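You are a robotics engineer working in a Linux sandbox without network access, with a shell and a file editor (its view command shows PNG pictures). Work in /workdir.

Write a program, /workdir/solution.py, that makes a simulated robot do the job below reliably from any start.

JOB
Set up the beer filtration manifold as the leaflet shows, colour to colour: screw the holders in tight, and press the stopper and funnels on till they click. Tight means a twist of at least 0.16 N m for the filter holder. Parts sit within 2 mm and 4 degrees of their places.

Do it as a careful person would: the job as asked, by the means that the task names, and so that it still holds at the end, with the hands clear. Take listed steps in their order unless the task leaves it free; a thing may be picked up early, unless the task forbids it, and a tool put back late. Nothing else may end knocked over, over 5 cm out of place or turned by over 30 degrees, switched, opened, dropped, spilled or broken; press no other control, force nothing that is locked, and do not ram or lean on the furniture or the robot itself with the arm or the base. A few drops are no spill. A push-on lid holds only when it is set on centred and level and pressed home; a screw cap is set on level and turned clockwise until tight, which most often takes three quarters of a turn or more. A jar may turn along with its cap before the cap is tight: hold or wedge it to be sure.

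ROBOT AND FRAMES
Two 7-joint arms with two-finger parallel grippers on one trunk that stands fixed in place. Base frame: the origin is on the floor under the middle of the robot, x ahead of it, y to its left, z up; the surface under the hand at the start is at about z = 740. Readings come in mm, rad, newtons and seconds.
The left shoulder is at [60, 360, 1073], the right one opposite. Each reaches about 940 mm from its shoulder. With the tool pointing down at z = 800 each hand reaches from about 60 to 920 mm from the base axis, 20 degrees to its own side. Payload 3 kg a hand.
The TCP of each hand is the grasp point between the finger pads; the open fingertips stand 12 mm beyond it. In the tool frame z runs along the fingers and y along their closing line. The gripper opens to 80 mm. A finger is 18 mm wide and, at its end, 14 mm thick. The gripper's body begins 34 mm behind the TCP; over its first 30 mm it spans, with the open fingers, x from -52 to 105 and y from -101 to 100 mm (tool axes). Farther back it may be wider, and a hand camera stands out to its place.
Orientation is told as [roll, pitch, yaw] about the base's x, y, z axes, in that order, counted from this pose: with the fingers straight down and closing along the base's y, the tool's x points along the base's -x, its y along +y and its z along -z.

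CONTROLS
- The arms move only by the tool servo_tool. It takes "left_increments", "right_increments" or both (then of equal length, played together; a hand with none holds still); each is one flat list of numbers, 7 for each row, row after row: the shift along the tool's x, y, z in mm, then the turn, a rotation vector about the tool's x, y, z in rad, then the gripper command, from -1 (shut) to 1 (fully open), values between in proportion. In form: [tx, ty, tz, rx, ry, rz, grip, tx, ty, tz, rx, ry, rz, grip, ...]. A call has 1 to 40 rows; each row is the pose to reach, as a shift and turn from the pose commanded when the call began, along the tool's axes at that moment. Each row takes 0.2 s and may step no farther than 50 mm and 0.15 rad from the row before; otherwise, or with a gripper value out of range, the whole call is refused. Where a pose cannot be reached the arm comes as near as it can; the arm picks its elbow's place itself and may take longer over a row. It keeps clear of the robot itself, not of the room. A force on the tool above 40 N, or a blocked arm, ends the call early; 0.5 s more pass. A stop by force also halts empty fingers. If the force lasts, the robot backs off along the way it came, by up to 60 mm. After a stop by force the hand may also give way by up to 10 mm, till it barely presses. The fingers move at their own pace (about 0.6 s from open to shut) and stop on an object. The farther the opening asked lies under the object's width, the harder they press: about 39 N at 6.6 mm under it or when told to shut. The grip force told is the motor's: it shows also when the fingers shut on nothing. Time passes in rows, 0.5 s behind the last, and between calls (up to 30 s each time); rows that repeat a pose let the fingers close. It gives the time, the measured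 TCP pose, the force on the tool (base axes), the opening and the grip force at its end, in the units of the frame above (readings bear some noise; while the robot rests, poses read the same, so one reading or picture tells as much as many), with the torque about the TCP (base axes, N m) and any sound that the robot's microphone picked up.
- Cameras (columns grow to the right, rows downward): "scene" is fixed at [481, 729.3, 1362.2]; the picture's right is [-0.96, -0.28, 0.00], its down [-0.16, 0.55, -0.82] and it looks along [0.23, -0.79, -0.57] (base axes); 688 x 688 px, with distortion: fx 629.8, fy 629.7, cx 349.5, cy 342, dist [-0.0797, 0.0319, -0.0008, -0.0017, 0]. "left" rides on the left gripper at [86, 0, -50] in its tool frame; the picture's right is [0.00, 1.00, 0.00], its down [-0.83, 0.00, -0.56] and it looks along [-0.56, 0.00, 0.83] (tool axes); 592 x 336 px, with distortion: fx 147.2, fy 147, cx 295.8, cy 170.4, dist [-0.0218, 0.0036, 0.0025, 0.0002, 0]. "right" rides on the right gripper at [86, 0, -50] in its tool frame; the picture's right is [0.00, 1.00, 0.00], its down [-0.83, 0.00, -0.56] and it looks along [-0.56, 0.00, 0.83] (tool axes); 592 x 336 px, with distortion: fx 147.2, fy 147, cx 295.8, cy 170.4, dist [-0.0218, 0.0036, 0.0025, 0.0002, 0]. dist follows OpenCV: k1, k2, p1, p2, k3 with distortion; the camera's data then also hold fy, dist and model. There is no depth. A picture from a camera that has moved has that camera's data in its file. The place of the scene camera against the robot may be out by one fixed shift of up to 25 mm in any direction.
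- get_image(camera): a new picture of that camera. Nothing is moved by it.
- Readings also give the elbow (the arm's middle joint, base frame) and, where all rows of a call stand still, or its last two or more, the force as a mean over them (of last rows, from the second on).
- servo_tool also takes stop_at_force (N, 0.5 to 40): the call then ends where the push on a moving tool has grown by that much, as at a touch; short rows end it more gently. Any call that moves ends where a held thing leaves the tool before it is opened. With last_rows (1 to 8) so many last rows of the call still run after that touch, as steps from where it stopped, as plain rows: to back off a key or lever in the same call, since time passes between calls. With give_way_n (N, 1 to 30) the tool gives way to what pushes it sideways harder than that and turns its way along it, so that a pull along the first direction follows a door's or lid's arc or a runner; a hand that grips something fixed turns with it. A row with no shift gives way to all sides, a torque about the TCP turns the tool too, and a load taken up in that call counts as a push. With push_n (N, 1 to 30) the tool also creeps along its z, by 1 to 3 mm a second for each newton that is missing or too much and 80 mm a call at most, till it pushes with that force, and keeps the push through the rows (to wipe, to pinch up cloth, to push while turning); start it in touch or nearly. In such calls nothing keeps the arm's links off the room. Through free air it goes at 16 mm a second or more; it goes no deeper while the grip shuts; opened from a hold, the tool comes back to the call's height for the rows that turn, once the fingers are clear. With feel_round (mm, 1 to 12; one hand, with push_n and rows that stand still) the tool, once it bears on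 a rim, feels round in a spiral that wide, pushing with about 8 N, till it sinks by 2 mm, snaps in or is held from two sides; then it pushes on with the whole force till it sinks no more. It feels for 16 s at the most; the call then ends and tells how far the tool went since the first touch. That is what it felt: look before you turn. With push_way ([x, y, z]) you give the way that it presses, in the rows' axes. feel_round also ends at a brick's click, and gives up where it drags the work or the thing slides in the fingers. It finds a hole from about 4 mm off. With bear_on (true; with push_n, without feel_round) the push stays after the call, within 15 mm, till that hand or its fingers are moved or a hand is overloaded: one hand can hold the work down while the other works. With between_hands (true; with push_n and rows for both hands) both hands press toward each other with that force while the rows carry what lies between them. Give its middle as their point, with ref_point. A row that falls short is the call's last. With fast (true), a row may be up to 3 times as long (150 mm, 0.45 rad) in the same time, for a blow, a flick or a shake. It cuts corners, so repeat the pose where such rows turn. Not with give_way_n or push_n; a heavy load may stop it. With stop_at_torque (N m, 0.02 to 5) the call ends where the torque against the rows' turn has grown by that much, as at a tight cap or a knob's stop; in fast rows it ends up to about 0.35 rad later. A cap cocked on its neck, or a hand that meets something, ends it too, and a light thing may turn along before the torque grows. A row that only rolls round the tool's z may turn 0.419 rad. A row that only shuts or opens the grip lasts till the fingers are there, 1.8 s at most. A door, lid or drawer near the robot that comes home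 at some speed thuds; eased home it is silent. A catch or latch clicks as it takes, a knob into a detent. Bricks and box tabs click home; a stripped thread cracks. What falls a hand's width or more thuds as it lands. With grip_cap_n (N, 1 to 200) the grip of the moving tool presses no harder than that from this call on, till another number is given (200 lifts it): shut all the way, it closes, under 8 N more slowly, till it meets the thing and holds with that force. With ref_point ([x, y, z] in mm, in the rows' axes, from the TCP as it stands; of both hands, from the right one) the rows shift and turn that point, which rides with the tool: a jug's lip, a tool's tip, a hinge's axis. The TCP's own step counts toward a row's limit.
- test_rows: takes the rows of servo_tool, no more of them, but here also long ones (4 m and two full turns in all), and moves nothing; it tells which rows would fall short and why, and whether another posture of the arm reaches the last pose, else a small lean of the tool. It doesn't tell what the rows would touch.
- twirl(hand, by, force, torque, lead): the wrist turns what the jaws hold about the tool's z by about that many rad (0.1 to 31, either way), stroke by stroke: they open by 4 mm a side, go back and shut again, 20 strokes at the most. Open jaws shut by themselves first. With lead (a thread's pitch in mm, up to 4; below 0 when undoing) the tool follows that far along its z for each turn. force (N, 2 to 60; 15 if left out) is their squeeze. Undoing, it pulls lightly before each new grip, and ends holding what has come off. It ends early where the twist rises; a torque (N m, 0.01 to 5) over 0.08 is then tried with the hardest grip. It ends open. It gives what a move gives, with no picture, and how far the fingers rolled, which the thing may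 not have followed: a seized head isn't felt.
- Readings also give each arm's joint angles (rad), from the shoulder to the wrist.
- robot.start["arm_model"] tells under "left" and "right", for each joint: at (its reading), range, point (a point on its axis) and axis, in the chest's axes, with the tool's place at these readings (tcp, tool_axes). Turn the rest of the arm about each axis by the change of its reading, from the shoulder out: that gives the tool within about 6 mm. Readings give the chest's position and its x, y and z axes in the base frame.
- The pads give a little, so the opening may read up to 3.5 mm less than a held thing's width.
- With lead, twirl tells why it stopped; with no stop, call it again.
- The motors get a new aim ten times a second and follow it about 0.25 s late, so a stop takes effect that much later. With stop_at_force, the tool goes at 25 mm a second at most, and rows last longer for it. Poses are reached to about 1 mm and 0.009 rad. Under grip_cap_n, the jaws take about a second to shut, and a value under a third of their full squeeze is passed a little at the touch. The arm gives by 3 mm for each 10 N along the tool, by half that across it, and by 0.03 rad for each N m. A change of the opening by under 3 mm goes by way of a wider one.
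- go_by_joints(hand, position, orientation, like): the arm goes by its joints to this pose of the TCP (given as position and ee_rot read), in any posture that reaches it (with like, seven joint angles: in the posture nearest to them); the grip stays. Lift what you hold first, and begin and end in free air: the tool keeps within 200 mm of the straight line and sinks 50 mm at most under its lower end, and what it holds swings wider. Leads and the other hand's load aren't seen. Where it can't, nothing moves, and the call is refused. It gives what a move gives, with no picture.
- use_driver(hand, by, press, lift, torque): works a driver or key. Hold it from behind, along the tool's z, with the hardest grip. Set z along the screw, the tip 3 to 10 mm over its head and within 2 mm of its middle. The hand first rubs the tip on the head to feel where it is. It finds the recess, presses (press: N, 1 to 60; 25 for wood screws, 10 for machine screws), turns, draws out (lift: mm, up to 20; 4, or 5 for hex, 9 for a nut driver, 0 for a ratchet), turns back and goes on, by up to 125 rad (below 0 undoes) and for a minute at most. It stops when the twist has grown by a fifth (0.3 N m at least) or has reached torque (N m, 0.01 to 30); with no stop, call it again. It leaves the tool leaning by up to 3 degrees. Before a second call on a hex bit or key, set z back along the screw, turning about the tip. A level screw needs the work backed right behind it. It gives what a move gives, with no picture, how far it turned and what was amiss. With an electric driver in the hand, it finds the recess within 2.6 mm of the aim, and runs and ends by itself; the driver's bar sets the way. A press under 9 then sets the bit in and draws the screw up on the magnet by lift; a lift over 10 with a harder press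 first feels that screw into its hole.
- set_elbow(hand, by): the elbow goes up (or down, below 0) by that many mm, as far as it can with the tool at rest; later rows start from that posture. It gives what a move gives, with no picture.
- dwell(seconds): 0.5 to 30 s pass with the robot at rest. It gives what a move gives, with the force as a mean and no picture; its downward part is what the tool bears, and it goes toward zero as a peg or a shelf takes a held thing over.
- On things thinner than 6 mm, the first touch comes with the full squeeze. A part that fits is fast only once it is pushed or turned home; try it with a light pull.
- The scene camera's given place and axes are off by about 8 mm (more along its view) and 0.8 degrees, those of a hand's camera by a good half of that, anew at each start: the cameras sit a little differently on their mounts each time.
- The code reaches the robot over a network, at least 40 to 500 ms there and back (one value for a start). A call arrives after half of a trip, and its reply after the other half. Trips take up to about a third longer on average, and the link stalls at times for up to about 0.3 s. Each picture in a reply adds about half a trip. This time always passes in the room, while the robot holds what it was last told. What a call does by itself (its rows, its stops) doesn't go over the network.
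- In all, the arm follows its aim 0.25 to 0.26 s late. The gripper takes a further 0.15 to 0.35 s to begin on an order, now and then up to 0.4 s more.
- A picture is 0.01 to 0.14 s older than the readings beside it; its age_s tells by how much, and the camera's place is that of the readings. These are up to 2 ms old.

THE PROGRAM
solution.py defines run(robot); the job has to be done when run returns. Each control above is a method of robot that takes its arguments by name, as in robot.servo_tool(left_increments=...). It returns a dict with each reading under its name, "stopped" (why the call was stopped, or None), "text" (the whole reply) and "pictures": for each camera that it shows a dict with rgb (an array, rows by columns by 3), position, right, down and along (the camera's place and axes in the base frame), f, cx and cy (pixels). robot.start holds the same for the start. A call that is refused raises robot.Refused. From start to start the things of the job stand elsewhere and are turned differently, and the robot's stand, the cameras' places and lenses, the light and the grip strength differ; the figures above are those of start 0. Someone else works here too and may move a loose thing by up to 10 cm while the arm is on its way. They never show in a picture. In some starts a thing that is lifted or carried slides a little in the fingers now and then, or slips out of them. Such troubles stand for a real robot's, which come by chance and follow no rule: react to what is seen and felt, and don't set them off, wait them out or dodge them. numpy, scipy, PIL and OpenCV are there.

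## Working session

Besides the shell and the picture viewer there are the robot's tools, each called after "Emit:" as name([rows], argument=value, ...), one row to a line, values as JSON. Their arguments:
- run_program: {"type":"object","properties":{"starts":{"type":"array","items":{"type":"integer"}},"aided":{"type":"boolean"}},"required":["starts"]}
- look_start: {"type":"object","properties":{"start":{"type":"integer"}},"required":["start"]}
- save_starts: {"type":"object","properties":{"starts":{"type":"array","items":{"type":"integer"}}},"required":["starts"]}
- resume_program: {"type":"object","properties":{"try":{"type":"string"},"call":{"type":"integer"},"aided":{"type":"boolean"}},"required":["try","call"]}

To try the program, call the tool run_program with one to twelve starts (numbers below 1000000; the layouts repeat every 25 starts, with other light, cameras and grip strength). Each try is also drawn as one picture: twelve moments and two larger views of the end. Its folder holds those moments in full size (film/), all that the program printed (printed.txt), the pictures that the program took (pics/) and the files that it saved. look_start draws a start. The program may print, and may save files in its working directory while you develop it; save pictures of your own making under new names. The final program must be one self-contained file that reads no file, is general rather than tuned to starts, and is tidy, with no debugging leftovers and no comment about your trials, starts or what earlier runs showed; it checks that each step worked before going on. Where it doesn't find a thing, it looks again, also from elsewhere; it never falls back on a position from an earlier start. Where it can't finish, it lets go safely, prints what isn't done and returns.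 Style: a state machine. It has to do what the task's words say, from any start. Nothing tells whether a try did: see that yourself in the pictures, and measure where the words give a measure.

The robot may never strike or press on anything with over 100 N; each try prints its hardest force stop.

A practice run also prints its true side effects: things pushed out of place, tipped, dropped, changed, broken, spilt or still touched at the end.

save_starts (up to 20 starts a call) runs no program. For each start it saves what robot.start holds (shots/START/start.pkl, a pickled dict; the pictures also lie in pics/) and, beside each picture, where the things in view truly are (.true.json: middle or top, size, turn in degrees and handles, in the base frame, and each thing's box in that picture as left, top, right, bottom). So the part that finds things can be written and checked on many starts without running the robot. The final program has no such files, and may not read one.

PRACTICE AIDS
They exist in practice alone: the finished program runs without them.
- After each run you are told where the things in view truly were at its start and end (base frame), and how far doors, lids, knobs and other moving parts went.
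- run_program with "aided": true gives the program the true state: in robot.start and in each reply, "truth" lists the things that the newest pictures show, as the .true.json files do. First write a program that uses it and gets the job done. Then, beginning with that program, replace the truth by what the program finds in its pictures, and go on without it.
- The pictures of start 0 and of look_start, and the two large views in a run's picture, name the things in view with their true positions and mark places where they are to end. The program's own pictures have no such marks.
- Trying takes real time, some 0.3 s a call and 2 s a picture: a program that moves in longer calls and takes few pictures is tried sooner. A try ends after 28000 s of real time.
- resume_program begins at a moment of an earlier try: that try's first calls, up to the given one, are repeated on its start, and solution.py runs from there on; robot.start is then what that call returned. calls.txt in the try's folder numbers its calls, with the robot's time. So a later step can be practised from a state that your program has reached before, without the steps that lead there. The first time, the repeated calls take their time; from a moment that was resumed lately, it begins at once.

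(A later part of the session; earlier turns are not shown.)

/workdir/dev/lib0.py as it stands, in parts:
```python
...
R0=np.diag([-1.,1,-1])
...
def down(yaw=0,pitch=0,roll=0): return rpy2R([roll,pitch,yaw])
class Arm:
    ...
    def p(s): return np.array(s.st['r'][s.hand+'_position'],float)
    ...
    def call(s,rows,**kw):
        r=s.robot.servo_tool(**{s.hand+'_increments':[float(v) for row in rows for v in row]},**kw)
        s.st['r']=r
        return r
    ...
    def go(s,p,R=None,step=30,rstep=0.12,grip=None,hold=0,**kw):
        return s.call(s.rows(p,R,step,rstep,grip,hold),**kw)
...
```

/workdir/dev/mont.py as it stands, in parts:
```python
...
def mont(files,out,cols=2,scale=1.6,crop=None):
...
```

Emit:
run_program(starts=[0])

```text
start 0: the program ran to its end; ended at 113 s after 96 calls; force stops 0; side effects: none; picture: runs/005_start0/film.png
truly, at the start (base frame, mm): sintered disc middle [748.0, -336.0, 757.0], turned -89.0 degrees; gasket ring middle [678.0, -338.0, 755.0], turned -89.0 degrees; funnel lid middle [615.0, -72.0, 752.0], turned -107.0 degrees; sintered disc middle [749.0, -420.0, 757.0], turned -89.0 degrees; gasket ring middle [679.0, -422.0, 755.0], turned -89.0 degrees; funnel lid middle [519.0, -6.0, 752.0], turned 151.0 degrees; filter holder middle [717.0, 335.0, 769.0], turned -95.0 degrees; filter funnel middle [865.0, 295.0, 779.0], turned -142.0 degrees; filter holder middle [709.0, 245.0, 769.0], turned -95.0 degrees; filter funnel middle [599.0, 115.0, 779.0], turned 15.0 degrees; rubber stopper middle [513.0, -175.0, 755.0], turned 64.0 degrees; drying board middle [713.0, -379.0, 746.0], turned -89.0 degrees; socket block middle [713.0, 290.0, 752.0], turned -95.0 degrees
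truly, at the end (base frame, mm): sintered disc middle [748.0, -336.0, 757.0], turned -89.0 degrees; gasket ring middle [678.0, -338.0, 755.0], turned -89.0 degrees; funnel lid middle [615.0, -72.0, 752.0], turned -107.0 degrees; sintered disc middle [749.0, -420.0, 757.0], turned -89.0 degrees; gasket ring middle [679.0, -422.0, 755.0], turned -89.0 degrees; filter holder middle [717.0, 335.0, 769.0], turned -95.0 degrees; filter funnel middle [865.0, 295.0, 779.0], turned -142.0 degrees; filter holder middle [709.0, 245.0, 769.0], turned -95.0 degrees; filter funnel middle [599.0, 115.0, 779.0], turned 15.0 degrees; manifold leaflet middle [934.0, -47.0, 873.0], turned -95.0 degrees; drying board middle [713.0, -379.0, 746.0], turned -89.0 degrees; socket block middle [713.0, 290.0, 752.0], turned -95.0 degrees; probe rack middle [785.0, 670.0, 801.0], turned -90.0 degrees
] F [0.1, -0.4, 0.2] M [-0.07, 0.01, -0.02] w 40.1 ff 0.1 stop None {}
   cam in tool [ 85.26  -0.37 -51.08] [-0.4682 -0.4681  1.5178] 0.026
20 t 73.7 p [715.2, 38.1, 859.9] rot [0.002, 0.005, 0.005] F [1.0, -0.6, -0.5] M [-0.01, 0.03, -0.01] w 19.9 ff 0.1 stop None {}
   cam in tool [ 85.26  -0.37 -51.08] [-0.4681 -0.4681  1.5178] 0.051
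0 t 75.5 p [715.2, 38.1, 859.9] rot [0.002, 0.005, 0.005] F [-0.3, -0.8, -0.3] M [0.0, -0.03, 0.02] w 0.0 ff 30.7 stop None {}
   cam in tool [ 85.26  -0.37 -51.08] [-0.4682 -0.4681  1.5178] 0.046
err [-1.8  2.   1.6] [-0.002  0.002  0.   ] [0.354, 0.73, 0.119, 1.436, -0.096, 0.983, 0.496]
   cam in tool [ 86.9   -2.   -51.02] [-0.4701 -0.4673  1.5189] 0.047
err [-1.  -0.5  0.3] [0.    0.002 0.   ] [0.349, 0.855, 0.11, 1.299, -0.098, 0.995, 0.476]
   cam in tool [ 87.1   -1.4  -51.03] [-0.4686 -0.4689  1.5186] 0.043
err [ 0.9 -0.7 -2.2] [-0.002 -0.002 -0.002] [0.326, 0.864, 0.251, 1.285, -0.229, 1.019, -0.185]
   cam in tool [ 87.69  -0.46 -51.1 ] [-0.4669 -0.4682  1.5202] 0.044
err [-0.8 -0.2  1. ] [ 0.004 -0.002  0.003] [0.243, 0.873, 0.37, 1.293, -0.328, 1.03, -0.843]
   cam in tool [ 87.57   0.95 -50.85] [-0.4671 -0.4673  1.5192] 0.055
err [1.  0.1 0.7] [ 0.002  0.005 -0.002] [0.358, 0.738, 0.11, 1.422, -0.082, 0.99, 0.485]
   cam in tool [ 86.85  -1.47 -50.87] [-0.4677 -0.4668  1.5179] 0.035
err [ 0.8  0.3 -1.4] [-0.001 -0.004 -0.001] [0.44, 0.723, -0.044, 1.51, 0.033, 0.909, 1.187]
   cam in tool [ 85.53  -1.8  -50.86] [-0.4671 -0.4681  1.5176] 0.05
err [-0.7  0.9  0.2] [ 0.001 -0.002  0.001] [0.541, 0.724, -0.169, 1.513, 0.141, 0.915, 1.826]
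   cam in tool [ 84.94  -0.81 -50.82] [-0.4681 -0.4679  1.5169] 0.041
err [ 0.7 -1.   0.2] [-0.005 -0.002  0.004] [0.367, 0.733, 0.098, 1.433, -0.086, 0.981, 0.483]
   cam in tool [ 87.2   -1.21 -50.87] [-0.467  -0.4675  1.5205] 0.031
err [-1.2  0.1 -1.5] [ 0.003  0.004 -0.002] [0.539, 0.59, -0.093, 1.834, -0.339, 0.38, 0.77]
   cam in tool [ 86.67  -1.35 -51.42] [-0.4681 -0.468   1.5193] 0.036
err [ 0.8 -1.2  0.7] [ 0.004 -0.002 -0.001] [1.124, 0.672, -0.742, 2.058, -0.684, -0.066, 1.337]
   cam in tool [ 86.42  -1.54 -50.96] [-0.4674 -0.4676  1.519 ] 0.051
err [-8.3  2.4 -0.1] [-0.002 -0.075 -0.001] [0.346, 1.164, 0.15, 0.632, -0.049, 1.559, 0.428]
   cam in tool [ 87.02  -1.45 -50.76] [-0.4672 -0.4678  1.5179] 0.035
err [ 0.5  0.7 -1.6] [-0.002  0.     0.   ] [0.204, 0.696, 0.141, 1.621, -0.124, 0.833, 0.396]
   cam in tool [ 87.1  -1.6 -50.7] [-0.4684 -0.467   1.5182] 0.046
```

```bash
cd /workdir; cat runs/005_start0/printed.txt | cut -c1-170
```

```text
err [-0.1  0.  -1.8] [ 0.002  0.002 -0.   ] [0.499, 0.932, 0.101, 1.086, -0.089, 1.129, 0.597]
err [ 0.  -0.8  1.3] [0. 0. 0.]
   cam in tool [ 85.1   0.2 -51.2] [-0.4678 -0.4676  1.5186] 0.032
err [ 0.7  1.  -1.1] [0. 0. 0.] [0.496, 1.101, 0.093, 0.853, -0.089, 1.19, 0.571]
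err [-0.8  0.6  0.3] [0. 0. 0.]
   cam in tool [ 84.9   0.1 -51. ] [-0.4676 -0.4675  1.5188] 0.039
err [-0.2 -0.4 -0.5] [-0.003 -0.004 -0.004] [0.529, 0.84, -0.037, 1.299, 0.035, 0.998, 1.283]
err [-0.1 -0.3  0.7] [-0.003 -0.004  0.005]
   cam in tool [ 85.37  -0.49 -51.2 ] [-0.4685 -0.4678  1.5201] 0.046
err [ 1.7 -1.4  0.8] [ 0.002  0.004 -0.004] [0.614, 0.859, -0.161, 1.269, 0.141, 1.03, 1.932]
err [0.1 0.7 0.6] [0.002 0.003 0.005]
   cam in tool [ 86.22  -0.82 -51.08] [-0.4686 -0.4667  1.5204] 0.053
err [-1.4  1.1 -0.3] [0.002 0.    0.   ] [0.499, 0.923, 0.096, 1.098, -0.087, 1.127, 0.595]
err [ 0.  -0.9 -0.3] [0.002 0.    0.002]
   cam in tool [ 85.1    0.47 -51.4 ] [-0.467  -0.4677  1.5196] 0.045
err [-0.2  0.3 -0.1] [-0.003  0.003 -0.008] [0.478, 1.058, 0.216, 0.918, -0.201, 1.183, -0.145]
err [ 0.1 -0.6 -0.3] [ 0.001 -0.006  0.   ]
   cam in tool [ 85.91   0.48 -51.16] [-0.4684 -0.4678  1.517 ] 0.039
err [0.6 0.8 0.8] [-0.002 -0.     0.003] [0.429, 1.07, 0.312, 0.915, -0.293, 1.192, -0.803]
err [-0.3 -0.8  0. ] [-0.002 -0.     0.004]
   cam in tool [ 86.18   0.85 -51.27] [-0.4674 -0.4671  1.5188] 0.046
err [-0.3  1.  -1. ] [ 0.     0.    -0.002] [0.508, 0.927, 0.082, 1.093, -0.072, 1.126, 0.588]
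err [0.1 0.1 0.5] [ 0.     0.    -0.002]
   cam in tool [ 85.1    0.43 -51.1 ] [-0.4684 -0.4676  1.519 ] 0.028
err [ 1.  -0.3  0.7] [-0.001  0.002  0.004] [0.674, 0.731, -0.101, 1.573, -0.311, 0.532, 0.855]
err [ 0.1 -0.4 -0.5] [ 0.002 -0.001 -0.001]
   cam in tool [ 85.34   0.4  -50.3 ] [-0.4673 -0.4685  1.519 ] 0.046
err [-1.1 -0.8  0.9] [0.    0.004 0.   ] [1.087, 0.723, -0.557, 1.834, -0.654, 0.159, 1.372]
err [0.7 1.1 0.1] [ 0.003 -0.005  0.001]
   cam in tool [ 84.74   0.41 -50.7 ] [-0.4668 -0.4681  1.5192] 0.037
err [-22.2   0.3  -6.1] [-0.004 -0.218  0.001] [0.504, 1.286, 0.108, 0.438, -0.059, 1.489, 0.546]
err [-22.2   0.   -5.6] [-0.002 -0.22   0.   ]
   cam in tool [ 85.39  -0.   -51.54] [-0.4664 -0.4665  1.5191] 0.053
err [-0.8  1.5 -0.1] [ 0.002  0.004 -0.004] [0.386, 0.805, 0.087, 1.417, -0.079, 0.929, 0.49]
err [-0.3 -0.6 -0.1] [ 0.002  0.005 -0.004]
   cam in tool [ 85.36  -0.14 -51.07] [-0.468  -0.4682  1.5177] 0.027
small steps
(0.3, 0, 0) t 45.4 p [714.8, 39.4, 860.1] rot [0.002, 0.004, -0.004] F [0.1, 0.5, 0.2] M [-0.01, -0.03, 0.01] w 80.0 ff 0.0 stop None {}
(0.3, 0, 0) t 46.2 p [713.9, 38.0, 859.9] rot [0.002, 0.005, -0.004] F [-0.3, -0.9, 0.0] M [0.04, 0.01, 0.02] w 80.0 ff 0.0 stop None {}
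(0.3, 0, 0) t 47.0 p [714.0, 38.0, 860.0] rot [0.002, 0.004, -0.004] F [0.1, -0.6, -0.4] M [0.01, -0.02, 0.02] w 80.0 ff 0.1 stop None {}
(0.3, 0, 0) t 47.9 p [712.9, 37.6, 860.1] rot [0.002, 0.004, -0.004] F [0.3, 0.2, -1.0] M [-0.01, 0.01, -0.01] w 80.0 ff 0.0 stop None {}
(-0.3, 0, 0) t 48.9 p [714.2, 38.2, 861.0] rot [0.002, 0.004, -0.004] F [-0.4, 0.0, -0.2] M [-0.01, -0.02, 0.0] w 80.0 ff 0.1 stop None {}
(-0.3, 0, 0) t 49.8 p [714.1, 38.1, 860.8] rot [0.002, 0.005, -0.004] F [-0.2, -0.4, 0.7] M [0.03, -0.01, 0.03] w 80.0 ff 0.0 stop None {}
(-0.3, 0, 0) t 50.6 p [714.8, 38.5, 859.8] rot [0.002, 0.005, -0.004] F [0.1, 0.4, -0.5] M [0.0, -0.01, -0.07] w 80.0 ff 0.0 stop None {}
(-0.3, 0, 0) t 51.5 p [714.8, 38.4, 860.0] rot [0.002, 0.004, -0.004] F [0.9, 0.3, -1.1] M [0.02, -0.01, 0.01] w 80.0 ff 0.1 stop None {}
(0, 0.3, 0) t 52.3 p [714.9, 38.3, 858.8] rot [0.002, 0.005, -0.004] F [0.5, 0.3, -0.7] M [0.0, 0.02, -0.02] w 80.0 ff 0.0 stop None {}
(0, 0.3, 0) t 53.2 p [715.0, 38.3, 859.0] rot [0.002, 0.005, -0.004] F [0.3, -1.0, 0.2] M [0.03, 0.01, -0.01] w 80.0 ff 0.1 stop None {}
(0, 0.3, 0) t 54.0 p [715.3, 38.3, 860.3] rot [0.002, 0.004, -0.004] F [-0.3, -0.5, 0.1] M [0.0, 0.0, 0.03] w 80.0 ff 0.0 stop None {}
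(0, 0.3, 0) t 54.9 p [715.1, 39.0, 860.3] rot [0.002, 0.004, -0.004] F [0.3, 0.2, 0.0] M [-0.03, 0.01, -0.01] w 80.0 ff 0.0 stop None {}
(0, -0.3, 0) t 55.7 p [715.0, 38.9, 860.1] rot [0.002, 0.005, -0.004] F [0.9, 0.0, 0.3] M [0.0, 0.0, 0.01] w 80.0 ff 0.1 stop None {}
(0, -0.3, 0) t 56.5 p [714.9, 39.0, 858.8] rot [0.002, 0.005, -0.004] F [0.0, 0.3, 0.3] M [0.0, 0.0, -0.02] w 80.0 ff 0.0 stop None {}
(0, -0.3, 0) t 57.4 p [715.0, 38.8, 860.1] rot [0.002, 0.004, -0.004] F [-0.2, 0.2, -0.1] M [-0.03, 0.02, 0.0] w 80.0 ff 0.0 stop None {}
(0, -0.3, 0) t 58.2 p [715.2, 37.8, 859.7] rot [0.002, 0.005, -0.004] F [0.1, 0.7, 0.2] M [0.03, 0.05, -0.01] w 80.0 ff 0.0 stop None {}
(0, 0, 0.3) t 59.1 p [715.2, 37.8, 859.8] rot [0.002, 0.005, -0.004] F [-0.3, 0.3, -0.1] M [0.02, -0.01, 0.03] w 80.0 ff 0.2 stop None {}
(0, 0, 0.3) t 59.9 p [715.5, 36.8, 859.0] rot [0.002, 0.005, -0.004] F [0.6, 0.8, -0.4] M [0.0, -0.02, 0.02] w 80.0 ff 0.1 stop None {}
(0, 0, 0.3) t 60.8 p [715.0, 37.8, 859.0] rot [0.002, 0.005, -0.004] F [-0.5, 0.2, -0.4] M [-0.02, -0.04, 0.0] w 80.0 ff 0.1 stop None {}
(0, 0, 0.3) t 61.6 p [715.0, 37.7, 859.0] rot [0.002, 0.005, -0.004] F [-0.5, -0.1, 0.7] M [0.01, 0.02, -0.01] w 80.0 ff 0.0 stop None {}
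(0, 0, -0.3) t 62.5 p [715.0, 37.7, 859.0] rot [0.002, 0.005, -0.004] F [0.8, 0.2, -0.5] M [0.01, 0.04, -0.01] w 80.0 ff 0.0 stop None {}
(0, 0, -0.3) t 63.4 p [714.2, 37.6, 858.9] rot [0.002, 0.004, -0.004] F [-0.9, 0.7, 0.0] M [0.0, -0.02, 0.0] w 80.0 ff 0.0 stop None {}
(0, 0, -0.3) t 64.2 p [715.2, 38.7, 859.1] rot [0.002, 0.005, -0.004] F [-0.3, -0.3, -0.2] M [0.0, -0.03, -0.04] w 80.0 ff 0.1 stop None {}
(0, 0, -0.3) t 65.1 p [715.2, 38.0, 860.0] rot [0.002, 0.004, -0.004] F [0.7, 0.2, -0.6] M [-0.01, 0.01, 0.02] w 80.0 ff 0.0 stop None {}
dwell t 68.7 p [715.2, 38.1, 859.9] rot [0.002, 0.005, -0.004] F [-0.2, 0.2, 0.4] M [0.0, -0.03, -0.03] w 80.0 ff 0.1 stop None {}
time_s: 68.7
left_position: [715.2, 38.1, 859.9]
left_ee_rot: [0.002, 0.005, -0.004]
left_force: [-0.2, 0.2, 0.4]
left_mean force: [0.03, 0.06, -0.02]
left_moment: [0.0, -0.03, -0.03]
left_grip_width: 80.0
left_finger_force: 0.1
left_joint angles: [0.391, 0.813, 0.087, 1.4, -0.079, 0.937, 0.494]
left_elbow: [321.9, 242.3, 1228.2]
right_position: [451.9, -450.9, 999.6]
right_ee_rot: [0.0, 0.0, 0.0]
right_force: [0.4, -0.5, -0.9]
right_mean force: [-0.05, -0.13, -0.08]
right_moment: [-0.01, 0.0, -0.03]
right_grip_width: 79.8
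right_finger_force: 0.0
right_joint angles: [-0.07, -0.346, -0.159, 2.634, -0.072, 0.852, -0.173]
right_elbow: [29.0, -371.9, 1399.0]
chest position: [0.1, -0.1, 1072.9]
chest axes: [[1.0, 0.0, 0.0], [0.0, 1.0, 0.0], [0.0, 0.0, 1.0]]
60 t 70.2 p [715.2, 38.1, 859.9] rot [0.002, 0.004, 0.005] F [-0.4, 0.5, 0.7] M [-0.01, -0.02, 0.04] w 60.1 ff 0.1 stop None {}
   cam in tool [ 85.21  -0.37 -51.16] [-0.4674 -0.4673  1.5179] 0.044
40 t 71.8 p [715.2, 38.1, 859.9] rot [0.002, 0.005, 0.005] F [0.1, -0.4, 0.2] M [-0.07, 0.01, -0.02] w 40.1 ff 0.1 stop None {}
   cam in tool [ 85.26  -0.37 -51.08] [-0.4682 -0.4681  1.5178] 0.026
20 t 73.7 p [715.2, 38.1, 859.9] rot [0.002, 0.005, 0.005] F [1.0, -0.6, -0.5] M [-0.01, 0.03, -0.01] w 19.9 ff 0.1 stop None {}
   cam in tool [ 85.26  -0.37 -51.08] [-0.4681 -0.4681  1.5178] 0.051
0 t 75.5 p [715.2, 38.1, 859.9] rot [0.002, 0.005, 0.005] F [-0.3, -0.8, -0.3] M [0.0, -0.03, 0.02] w 0.0 ff 30.7 stop None {}
   cam in tool [ 85.26  -0.37 -51.08] [-0.4682 -0.4681  1.5178] 0.046
err [-1.8  2.   1.6] [-0.002  0.002  0.   ] [0.354, 0.73, 0.119, 1.436, -0.096, 0.983, 0.496]
   cam in tool [ 86.9   -2.   -51.02] [-0.4701 -0.4673  1.5189] 0.047
err [-1.  -0.5  0.3] [0.    0.002 0.   ] [0.349, 0.855, 0.11, 1.299, -0.098, 0.995, 0.476]
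   cam in tool [ 87.1   -1.4  -51.03] [-0.4686 -0.4689  1.5186] 0.043
err [ 0.9 -0.7 -2.2] [-0.002 -0.002 -0.002] [0.326, 0.864, 0.251, 1.285, -0.229, 1.019, -0.185]
   cam in tool [ 87.69  -0.46 -51.1 ] [-0.4669 -0.4682  1.5202] 0.044
err [-0.8 -0.2  1. ] [ 0.004 -0.002  0.003] [0.243, 0.873, 0.37, 1.293, -0.328, 1.03, -0.843]
   cam in tool [ 87.57   0.95 -50.85] [-0.4671 -0.4673  1.5192] 0.055
err [1.  0.1 0.7] [ 0.002  0.005 -0.002] [0.358, 0.738, 0.11, 1.422, -0.082, 0.99, 0.485]
   cam in tool [ 86.85  -1.47 -50.87] [-0.4677 -0.4668  1.5179] 0.035
err [ 0.8  0.3 -1.4] [-0.001 -0.004 -0.001] [0.44, 0.723, -0.044, 1.51, 0.033, 0.909, 1.187]
   cam in tool [ 85.53  -1.8  -50.86] [-0.4671 -0.4681  1.5176] 0.05
err [-0.7  0.9  0.2] [ 0.001 -0.002  0.001] [0.541, 0.724, -0.169, 1.513, 0.141, 0.915, 1.826]
   cam in tool [ 84.94  -0.81 -50.82] [-0.4681 -0.4679  1.5169] 0.041
err [ 0.7 -1.   0.2] [-0.005 -0.002  0.004] [0.367, 0.733, 0.098, 1.433, -0.086, 0.981, 0.483]
   cam in tool [ 87.2   -1.21 -50.87] [-0.467  -0.4675  1.5205] 0.031
err [-1.2  0.1 -1.5] [ 0.003  0.004 -0.002] [0.539, 0.59, -0.093, 1.834, -0.339, 0.38, 0.77]
   cam in tool [ 86.67  -1.35 -51.42] [-0.4681 -0.468   1.5193] 0.036
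err [ 0.8 -1.2  0.7] [ 0.004 -0.002 -0.001] [1.124, 0.672, -0.742, 2.058, -0.684, -0.066, 1.337]
   cam in tool [ 86.42  -1.54 -50.96] [-0.4674 -0.4676  1.519 ] 0.051
err [-8.3  2.4 -0.1] [-0.002 -0.075 -0.001] [0.346, 1.164, 0.15, 0.632, -0.049, 1.559, 0.428]
   cam in tool [ 87.02  -1.45 -50.76] [-0.4672 -0.4678  1.5179] 0.035
err [ 0.5  0.7 -1.6] [-0.002  0.     0.   ] [0.204, 0.696, 0.141, 1.621, -0.124, 0.833, 0.396]
   cam in tool [ 87.1  -1.6 -50.7] [-0.4684 -0.467   1.5182] 0.046
```

```bash
cd /workdir; cat dev/lib0.py > solution.py; cat >> solution.py <<'E'
def run(robot):
    st={'r':robot.start}
    L=Arm(robot,'left',st); Rr=Arm(robot,'right',st)
    L.go([600,250,950],down(0),hold=1)
    p0=L.p.copy(); cum=np.zeros(3)
    def step(d,n=1,hold=0,**kw):
        nonlocal cum
        d=np.array(d,float)
        L.call([[*(d*k/n),0,0,0,1] for k in range(1,n+1)]+[[*d,0,0,0,1]]*hold,**kw)
        cum=cum+R0@d
        print(d,n,hold,kw,'cum',np.round(cum,1),'dev',np.round(L.p-p0-cum,1),st['r']['left_ee_rot'],st['r']['time_s'])
    for i in range(5): step((0,0,0))
    for i in range(8): step((0,0,2))
    for i in range(4): step((0,0,-4))
    for i in range(6): step((1,0,0))
    for i in range(6): step((-1,0,0))
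    for i in range(6): step((0,0.5,0),hold=2)
    for i in range(6): step((0,-0.5,0),hold=2)
    for i in range(6): step((0,0,10),5,stop_at_force=3)
    for i in range(6): step((0,0,-10),1)
    for i in range(6): step((0.1,0.1,0.1),1)
    for i in range(6): step((-0.1,-0.1,-0.1),1)
    for i in range(4):
        step((20,20,20),1);step((-20,-20,-20),1)
E
```

```text
(no output)
```

Emit:
run_program(starts=[1], aided=true)

```text
start 1: the program ran to its end; ended at 78 s after 74 calls; force stops 0; side effects: none; picture: runs/006_start1/film.png
truly, at the start (base frame, mm): sintered disc middle [452.0, -185.0, 757.0], turned -88.0 degrees; gasket ring middle [382.0, -187.0, 755.0], turned -88.0 degrees; funnel lid middle [275.0, 22.0, 752.0], turned 62.0 degrees; sintered disc middle [455.0, -268.0, 757.0], turned -88.0 degrees; gasket ring middle [385.0, -271.0, 755.0], turned -88.0 degrees; funnel lid middle [293.0, -172.0, 752.0], turned 18.0 degrees; filter holder middle [471.0, 382.0, 769.0], turned -68.0 degrees; filter funnel middle [396.0, 147.0, 779.0], turned 144.0 degrees; filter holder middle [505.0, 298.0, 769.0], turned -68.0 degrees; filter funnel middle [378.0, 276.0, 779.0], turned -27.0 degrees; rubber stopper middle [411.0, -79.0, 755.0], turned -127.0 degrees; drying board middle [418.0, -228.0, 746.0], turned -88.0 degrees; socket block middle [488.0, 340.0, 752.0], turned -68.0 degrees; manifold leaflet middle [769.0, 154.0, 873.0], turned -84.0 degrees
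truly, at the end (base frame, mm): sintered disc middle [452.0, -185.0, 757.0], turned -88.0 degrees; gasket ring middle [382.0, -187.0, 755.0], turned -88.0 degrees; funnel lid middle [275.0, 22.0, 752.0], turned 62.0 degrees; sintered disc middle [455.0, -268.0, 757.0], turned -88.0 degrees; gasket ring middle [385.0, -271.0, 755.0], turned -88.0 degrees; funnel lid middle [293.0, -172.0, 752.0], turned 18.0 degrees; filter holder middle [471.0, 382.0, 769.0], turned -68.0 degrees; filter funnel middle [396.0, 147.0, 779.0], turned 144.0 degrees; filter holder middle [505.0, 298.0, 769.0], turned -68.0 degrees; filter funnel middle [378.0, 276.0, 779.0], turned -27.0 degrees; rubber stopper middle [411.0, -79.0, 755.0], turned -127.0 degrees; manifold leaflet middle [769.0, 154.0, 873.0], turned -84.0 degrees; socket block middle [488.0, 340.0, 752.0], turned -68.0 degrees; drying board middle [418.0, -228.0, 746.0], turned -88.0 degrees
   0. -40.] dev [-0.6 -0.3  0. ] [0.0, 0.0, 0.0] 50.6
[ 0.  0. 10.] 5 0 {'stop_at_force': 3} cum [  0.   0. -50.] dev [-1.   0.  -0.2] [0.0, 0.0, 0.0] 52.3
[ 0.  0. 10.] 5 0 {'stop_at_force': 3} cum [  0.   0. -60.] dev [-1.2 -0.2  0.5] [0.0, 0.0, 0.0] 54.0
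[  0.   0. -10.] 1 0 {} cum [  0.   0. -50.] dev [-1.  -0.4  0.3] [0.0, 0.0, 0.0] 54.9
[  0.   0. -10.] 1 0 {} cum [  0.   0. -40.] dev [-1.  -0.5  0.1] [0.0, 0.0, 0.0] 55.8
[  0.   0. -10.] 1 0 {} cum [  0.   0. -30.] dev [-1.3 -0.2 -0.2] [0.0, 0.0, 0.0] 56.7
[  0.   0. -10.] 1 0 {} cum [  0.   0. -20.] dev [-1.3  0.  -0.4] [0.0, 0.0, 0.0] 57.6
[  0.   0. -10.] 1 0 {} cum [  0.   0. -10.] dev [-0.8  0.   0.9] [0.0, 0.0, 0.0] 58.5
[  0.   0. -10.] 1 0 {} cum [0. 0. 0.] dev [-0.8 -0.1  0. ] [0.0, 0.0, 0.0] 59.4
[0.1 0.1 0.1] 1 0 {} cum [-0.1  0.1 -0.1] dev [-0.7 -0.1 -0. ] [0.0, 0.0, 0.0] 60.3
[0.1 0.1 0.1] 1 0 {} cum [-0.2  0.2 -0.2] dev [-0.6 -0.2  0.2] [0.0, 0.0, 0.0] 61.2
[0.1 0.1 0.1] 1 0 {} cum [-0.3  0.3 -0.3] dev [-0.5 -0.3  0.3] [0.0, 0.0, 0.0] 62.1
[0.1 0.1 0.1] 1 0 {} cum [-0.4  0.4 -0.4] dev [-0.4 -0.4  0.4] [0.0, 0.0, 0.0] 63.0
[0.1 0.1 0.1] 1 0 {} cum [-0.5  0.5 -0.5] dev [-0.3 -0.6  0.5] [0.0, 0.0, 0.0] 63.9
[0.1 0.1 0.1] 1 0 {} cum [-0.6  0.6 -0.6] dev [-0.2 -0.6  0.6] [0.0, 0.0, 0.0] 64.8
[-0.1 -0.1 -0.1] 1 0 {} cum [-0.5  0.5 -0.5] dev [-0.3 -0.5  0.5] [0.0, 0.0, 0.0] 65.7
[-0.1 -0.1 -0.1] 1 0 {} cum [-0.4  0.4 -0.4] dev [-0.4 -0.4  0.4] [0.0, 0.0, 0.0] 66.6
[-0.1 -0.1 -0.1] 1 0 {} cum [-0.3  0.3 -0.3] dev [-0.5 -0.3  0.3] [0.0, 0.0, 0.0] 67.5
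[-0.1 -0.1 -0.1] 1 0 {} cum [-0.2  0.2 -0.2] dev [-0.6 -0.2  0.2] [0.0, 0.0, 0.0] 68.4
[-0.1 -0.1 -0.1] 1 0 {} cum [-0.1  0.1 -0.1] dev [-0.7 -0.2  0.1] [0.0, 0.0, 0.0] 69.3
[-0.1 -0.1 -0.1] 1 0 {} cum [-0.  0. -0.] dev [-0.8 -0.1  0. ] [0.0, 0.0, 0.0] 70.2
[20. 20. 20.] 1 0 {} cum [-20.  20. -20.] dev [-0.4  0.3  0.3] [0.0, 0.0, 0.0] 71.2
[-20. -20. -20.] 1 0 {} cum [0. 0. 0.] dev [-1.  -0.3  0.3] [0.002, 0.001, 0.0] 72.2
[20. 20. 20.] 1 0 {} cum [-20.  20. -20.] dev [-0.6 -0.8  0.5] [-0.002, -0.002, -0.002] 73.1
[-20. -20. -20.] 1 0 {} cum [0. 0. 0.] dev [-1.  -0.2  0.7] [0.002, 0.001, 0.0] 74.0
[20. 20. 20.] 1 0 {} cum [-20.  20. -20.] dev [-0.5 -0.9  0.3] [-0.002, -0.002, -0.002] 74.8
[-20. -20. -20.] 1 0 {} cum [0. 0. 0.] dev [ 0.   0.2 -0.1] [0.002, 0.001, 0.0] 75.8
[20. 20. 20.] 1 0 {} cum [-20.  20. -20.] dev [-1.1 -0.6 -0.4] [-0.002, -0.002, -0.002] 76.7
[-20. -20. -20.] 1 0 {} cum [0. 0. 0.] dev [-0.2 -0.3 -0.3] [0.002, 0.001, 0.0] 77.6
```

```bash
cd /workdir; cat runs/006_start1/printed.txt | cut -c1-170 | head -50
```

```text
[0. 0. 0.] 1 0 {} cum [0. 0. 0.] dev [-0.2 -0.2  0.2] [0.0, 0.0, 0.0] 3.0
[0. 0. 0.] 1 0 {} cum [0. 0. 0.] dev [-0.2 -0.2  0.2] [0.0, 0.0, 0.0] 3.9
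[0. 0. 0.] 1 0 {} cum [0. 0. 0.] dev [-0.2 -0.2  0.2] [0.0, 0.0, 0.0] 4.8
[0. 0. 0.] 1 0 {} cum [0. 0. 0.] dev [-0.2 -0.2  0.2] [0.0, 0.0, 0.0] 5.7
[0. 0. 0.] 1 0 {} cum [0. 0. 0.] dev [-0.2 -0.2  0.2] [0.0, 0.0, 0.0] 6.6
[0. 0. 2.] 1 0 {} cum [ 0.  0. -2.] dev [-0.1 -0.4  0. ] [0.0, 0.0, 0.0] 7.5
[0. 0. 2.] 1 0 {} cum [ 0.  0. -4.] dev [ 0.  -0.4 -0.6] [0.0, 0.0, 0.0] 8.4
[0. 0. 2.] 1 0 {} cum [ 0.  0. -6.] dev [-0.9 -0.6  0. ] [0.0, 0.0, 0.0] 9.3
[0. 0. 2.] 1 0 {} cum [ 0.  0. -8.] dev [-0.7 -0.5 -0.2] [0.0, 0.0, 0.0] 10.2
[0. 0. 2.] 1 0 {} cum [  0.   0. -10.] dev [-0.8 -0.5 -0.3] [0.0, 0.0, 0.0] 11.1
[0. 0. 2.] 1 0 {} cum [  0.   0. -12.] dev [-0.5 -0.2  0. ] [0.0, 0.0, 0.0] 12.0
[0. 0. 2.] 1 0 {} cum [  0.   0. -14.] dev [-0.7 -0.5 -0.3] [0.0, 0.0, 0.0] 12.9
[0. 0. 2.] 1 0 {} cum [  0.   0. -16.] dev [-0.8 -0.3 -0.1] [0.0, 0.0, 0.0] 13.8
[ 0.  0. -4.] 1 0 {} cum [  0.   0. -12.] dev [-0.8 -0.1  0.6] [0.0, 0.0, 0.0] 14.7
[ 0.  0. -4.] 1 0 {} cum [ 0.  0. -8.] dev [-0.9 -0.1  0.5] [0.0, 0.0, 0.0] 15.6
[ 0.  0. -4.] 1 0 {} cum [ 0.  0. -4.] dev [-0.8  0.  -0.2] [0.0, 0.0, 0.0] 16.5
[ 0.  0. -4.] 1 0 {} cum [0. 0. 0.] dev [-0.7 -0.2 -0.4] [0.0, 0.0, 0.0] 17.4
[1. 0. 0.] 1 0 {} cum [-1.  0.  0.] dev [-0.9 -0.4  0.5] [0.0, 0.0, 0.0] 18.3
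[1. 0. 0.] 1 0 {} cum [-2.  0.  0.] dev [-0.7 -0.6 -0.4] [0.0, 0.0, 0.0] 19.2
[1. 0. 0.] 1 0 {} cum [-3.  0.  0.] dev [-0.3 -0.8 -0.1] [0.0, 0.0, 0.0] 20.1
[1. 0. 0.] 1 0 {} cum [-4.  0.  0.] dev [-0.6  0.  -0.1] [0.0, 0.0, 0.0] 21.0
[1. 0. 0.] 1 0 {} cum [-5.  0.  0.] dev [-0.5 -0.1 -0.1] [0.0, 0.0, 0.0] 21.9
[1. 0. 0.] 1 0 {} cum [-6.  0.  0.] dev [-0.7 -0.5  0. ] [0.0, 0.0, 0.0] 22.8
[-1.  0.  0.] 1 0 {} cum [-5.  0.  0.] dev [-0.6 -0.4 -0.1] [0.0, 0.0, 0.0] 23.7
[-1.  0.  0.] 1 0 {} cum [-4.  0.  0.] dev [-0.6  0.2 -0.2] [0.0, 0.0, 0.0] 24.6
[-1.  0.  0.] 1 0 {} cum [-3.  0.  0.] dev [-0.9 -0.5 -0.3] [0.0, 0.0, 0.0] 25.5
[-1.  0.  0.] 1 0 {} cum [-2.  0.  0.] dev [-0.8  0.1  0.3] [0.0, 0.0, 0.0] 26.4
[-1.  0.  0.] 1 0 {} cum [-1.  0.  0.] dev [-1.3 -0.2  0.3] [0.0, 0.0, 0.0] 27.3
[-1.  0.  0.] 1 0 {} cum [0. 0. 0.] dev [-1.1  0.4  0.3] [0.0, 0.0, 0.0] 28.2
[0.  0.5 0. ] 1 2 {} cum [0.  0.5 0. ] dev [-1.1 -0.2  0.3] [0.0, 0.0, 0.0] 29.5
[0.  0.5 0. ] 1 2 {} cum [0. 1. 0.] dev [-0.3  0.5  0.2] [0.0, 0.0, 0.0] 30.8
[0.  0.5 0. ] 1 2 {} cum [0.  1.5 0. ] dev [-0.3  0.   0.2] [0.0, 0.0, 0.0] 32.1
[0.  0.5 0. ] 1 2 {} cum [0. 2. 0.] dev [-0.7  0.4  0.1] [0.0, 0.0, 0.0] 33.4
[0.  0.5 0. ] 1 2 {} cum [0.  2.5 0. ] dev [-0.7 -0.2  0.1] [0.0, 0.0, 0.0] 34.7
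[0.  0.5 0. ] 1 2 {} cum [0. 3. 0.] dev [-0.7 -0.7  0.1] [0.0, 0.0, 0.0] 36.0
[ 0.  -0.5  0. ] 1 2 {} cum [0.  2.5 0. ] dev [-0.7 -0.2  0.1] [0.0, 0.0, 0.0] 37.3
[ 0.  -0.5  0. ] 1 2 {} cum [0. 2. 0.] dev [-0.7  0.3  0.1] [0.0, 0.0, 0.0] 38.6
[ 0.  -0.5  0. ] 1 2 {} cum [0.  1.5 0. ] dev [-0.3  0.   0.4] [0.0, 0.0, 0.0] 39.9
[ 0.  -0.5  0. ] 1 2 {} cum [0. 1. 0.] dev [-0.2  0.5  0.4] [0.0, 0.0, 0.0] 41.2
[ 0.  -0.5  0. ] 1 2 {} cum [0.  0.5 0. ] dev [-1.1 -0.2  0.1] [0.0, 0.0, 0.0] 42.5
[ 0.  -0.5  0. ] 1 2 {} cum [0. 0. 0.] dev [-0.7 -0.7  0.4] [0.0, 0.0, 0.0] 43.8
[ 0.  0. 10.] 5 0 {'stop_at_force': 3} cum [  0.   0. -10.] dev [-0.7 -0.2 -0.3] [0.0, 0.0, 0.0] 45.5
[ 0.  0. 10.] 5 0 {'stop_at_force': 3} cum [  0.   0. -20.] dev [-0.7 -0.5  0.1] [0.0, 0.0, 0.0] 47.2
[ 0.  0. 10.] 5 0 {'stop_at_force': 3} cum [  0.   0. -30.] dev [-0.6 -0.1 -0.3] [0.0, 0.0, 0.0] 48.9
[ 0.  0. 10.] 5 0 {'stop_at_force': 3} cum [  0.   0. -40.] dev [-0.6 -0.3  0. ] [0.0, 0.0, 0.0] 50.6
[ 0.  0. 10.] 5 0 {'stop_at_force': 3} cum [  0.   0. -50.] dev [-1.   0.  -0.2] [0.0, 0.0, 0.0] 52.3
[ 0.  0. 10.] 5 0 {'stop_at_force': 3} cum [  0.   0. -60.] dev [-1.2 -0.2  0.5] [0.0, 0.0, 0.0] 54.0
[  0.   0. -10.] 1 0 {} cum [  0.   0. -50.] dev [-1.  -0.4  0.3] [0.0, 0.0, 0.0] 54.9
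[  0.   0. -10.] 1 0 {} cum [  0.   0. -40.] dev [-1.  -0.5  0.1] [0.0, 0.0, 0.0] 55.8
[  0.   0. -10.] 1 0 {} cum [  0.   0. -30.] dev [-1.3 -0.2 -0.2] [0.0, 0.0, 0.0] 56.7
```

```bash
cd /workdir; cat > dev/ba.py <<'E'
import pickle,sys,numpy as np,cv2
from scipy.spatial.transform import Rotation as Rot
from scipy.optimize import least_squares
data=pickle.load(open(sys.argv[1],'rb'))
def Rc(c):
    M=np.array([c['right'],c['down'],c['along']]).T
    u,_,v=np.linalg.svd(M); return u@v
def undist(c,uv,e):
    K=np.array([[c['f']*(1+e[6]),0,c['cx']+e[7]],[0,c['fy']*(1+e[6]),c['cy']+e[8]],[0,0,1]])
    d=np.array(c['dist'],float).copy(); d[0]+=e[9]
    n=cv2.undistortPointsIter(uv.reshape(-1,1,2).astype(np.float64),K,d,None,None,(3,30,1e-10)).reshape(-1,2)
    return np.c_[n,np.ones(len(n))]
def rays(c,uv,e):
    R=Rc(c); o=c['position']+R@e[:3]
    d=undist(c,uv,e)@(R@Rot.from_rotvec(e[3:6]).as_matrix()).T
    return o,d/np.linalg.norm(d,axis=1)[:,None]
sift=cv2.SIFT_create(contrastThreshold=0.02)
for hand in ['left','right']:
    cs=[d[3] for d in data if d[0]==hand][:12]
    F=[]
    for c in cs:
        g=cv2.resize(cv2.cvtColor(c['rgb'],cv2.COLOR_RGB2GRAY),None,fx=2,fy=2,interpolation=cv2.INTER_CUBIC)
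        k,ds=sift.detectAndCompute(g,None)
        uv=(np.array([p.pt for p in k])-0.25+0.5)/2-0.5
        ok=uv[:,1]<290
        F.append((uv[ok],ds[ok]))
    M=[]
    for i in range(len(cs)):
        for j in range(i):
            if np.linalg.norm(cs[i]['position']-cs[j]['position'])<15: continue
            m=cv2.BFMatcher().knnMatch(F[i][1],F[j][1],k=2)
            m=[a for a,b in m if a.distance<0.7*b.distance]
            a=F[i][0][[x.queryIdx for x in m]]; b=F[j][0][[x.trainIdx for x in m]]
            ok=np.linalg.norm(a-b,axis=1)>2
            if ok.sum()>3: M.append((i,j,a[ok],b[ok]))
    def res(e):
        out=[]
        for i,j,a,b in M:
            o1,d1=rays(cs[i],a,e); o2,d2=rays(cs[j],b,e)
            t=(o2-o1)/np.linalg.norm(o2-o1)
            n1=np.cross(t,d1); n2=np.cross(t,d2)
            out.append(147*np.sum(n1*d2,1)/np.sqrt(np.sum(n1**2,1)+np.sum(n2**2,1)))
        return np.concatenate(out)
    for n in (6,10):
        s=np.array([1,1,1,.005,.005,.005,.005,1,1,.003])[:n]
        r=least_squares(lambda x:res(np.r_[x*s,np.zeros(10-n)]),np.zeros(n),loss='cauchy',f_scale=0.3)
        cov=np.linalg.inv(r.jac.T@r.jac)*0.09
        print(hand,n,np.round(r.x*s,4),'sd',np.round(np.sqrt(np.diag(cov))*s,4),'med',np.median(abs(r.fun)),len(r.fun),r.cost)
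E
python3 dev/ba.py runs/005_start0/data.pkl
```

```text
left 6 [ 8.1340e-01 -5.3004e+00 -4.0564e+00 -6.7000e-03 -5.6000e-03  3.7000e-03] sd [0.0649 0.2216 0.3363 0.0004 0.0004 0.0005] med 0.4200179790500613 7374 1264.410930708996
left 10 [ 7.1600e-01 -5.5341e+00 -8.2182e+00 -4.5000e-03 -7.0000e-03  4.4000e-03
  1.3700e-02 -2.9440e-01 -7.8170e-01  4.8000e-03] sd [0.083  0.2386 0.3641 0.0013 0.0007 0.0005 0.0011 0.1107 0.2269 0.0006] med 0.4197954294354256 7374 1261.3381582607371
right 6 [ 3.1855e+00 -2.9251e+00 -5.1035e+00 -6.6000e-03 -2.8000e-03 -3.4000e-03] sd [0.0652 0.1951 0.2966 0.0004 0.0004 0.0005] med 0.28507172047095247 5481 815.1084268739475
right 10 [ 3.2121e+00 -3.0848e+00 -6.7208e+00 -6.0000e-03 -4.3000e-03 -3.1000e-03
  6.0000e-03 -2.3370e-01 -2.9710e-01  1.7000e-03] sd [0.0912 0.2028 0.4343 0.0013 0.0006 0.0005 0.0015 0.1128 0.2124 0.0006] med 0.27761476202198654 5481 813.8505805751707
```

```bash
cd /workdir; cat > dev/cam.py <<'E'
import numpy as np,cv2
from scipy.spatial.transform import Rotation as Rot
class View:
    def __init__(s,c,e=np.zeros(6)):
        M=np.array([c['right'],c['down'],c['along']]).T
        u,_,v=np.linalg.svd(M); s.R0=u@v; s.o0=np.array(c['position'],float); s.c=c; s.rgb=c['rgb']; s.set(e)
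    def set(s,e):
        s.o=s.o0+s.R0@e[:3]; s.R=s.R0@Rot.from_rotvec(e[3:6]).as_matrix()
    def project(s,P):
        q=(np.asarray(P,float)-s.o)@s.R
        z=np.maximum(q[...,2],1e-3); x=q[...,0]/z; y=q[...,1]/z
        k1,k2,p1,p2,k3=s.c['dist']; r2=x*x+y*y
        g=1+r2*(k1+r2*(k2+r2*k3))
        return np.stack([s.c['f']*(x*g+2*p1*x*y+p2*(r2+2*x*x))+s.c['cx'],s.c['fy']*(y*g+p1*(r2+2*y*y)+2*p2*x*y)+s.c['cy']],-1)
    def top(s,x,y,z,half,res=0.2,img=None):
        a=np.arange(-half,half+res/2,res)
        Y,X=np.meshgrid(y+a,x+a)
        uv=s.project(np.stack([X,Y,np.full_like(X,z)],-1)).astype(np.float32)
        return cv2.remap(s.rgb if img is None else img,uv[...,0],uv[...,1],cv2.INTER_CUBIC)
    def side(s,x,y,z,half,res=0.2):
        d=np.array([x,y])-s.o[:2]; d/=np.linalg.norm(d); t=np.array([d[1],-d[0]])
        a=np.arange(-half,half+res/2,res)
        A,Z=np.meshgrid(a,z-a)
        uv=s.project(np.stack([x+A*t[0],y+A*t[1],Z],-1)).astype(np.float32)
        return cv2.remap(s.rgb,uv[...,0],uv[...,1],cv2.INTER_CUBIC)
E
cat > dev/t1.py <<'E'
import sys; sys.path.insert(0,'dev')
from cam import *; from mont import mont; import pickle
data=pickle.load(open('runs/005_start0/data.pkl','rb'))
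e=np.array([0.81,-5.3,-4.05,-.0067,-.0056,.0037])
V=[View(d[3],e) for d in data if d[0]=='left'][:12]
ims=[v.top(715,-55,812,140,0.6)[140:330,:,::-1].copy() for v in V]
mont(ims,'dev/a.png',3,1.3)
E
python3 dev/t1.py
```

```text
(no output)
```

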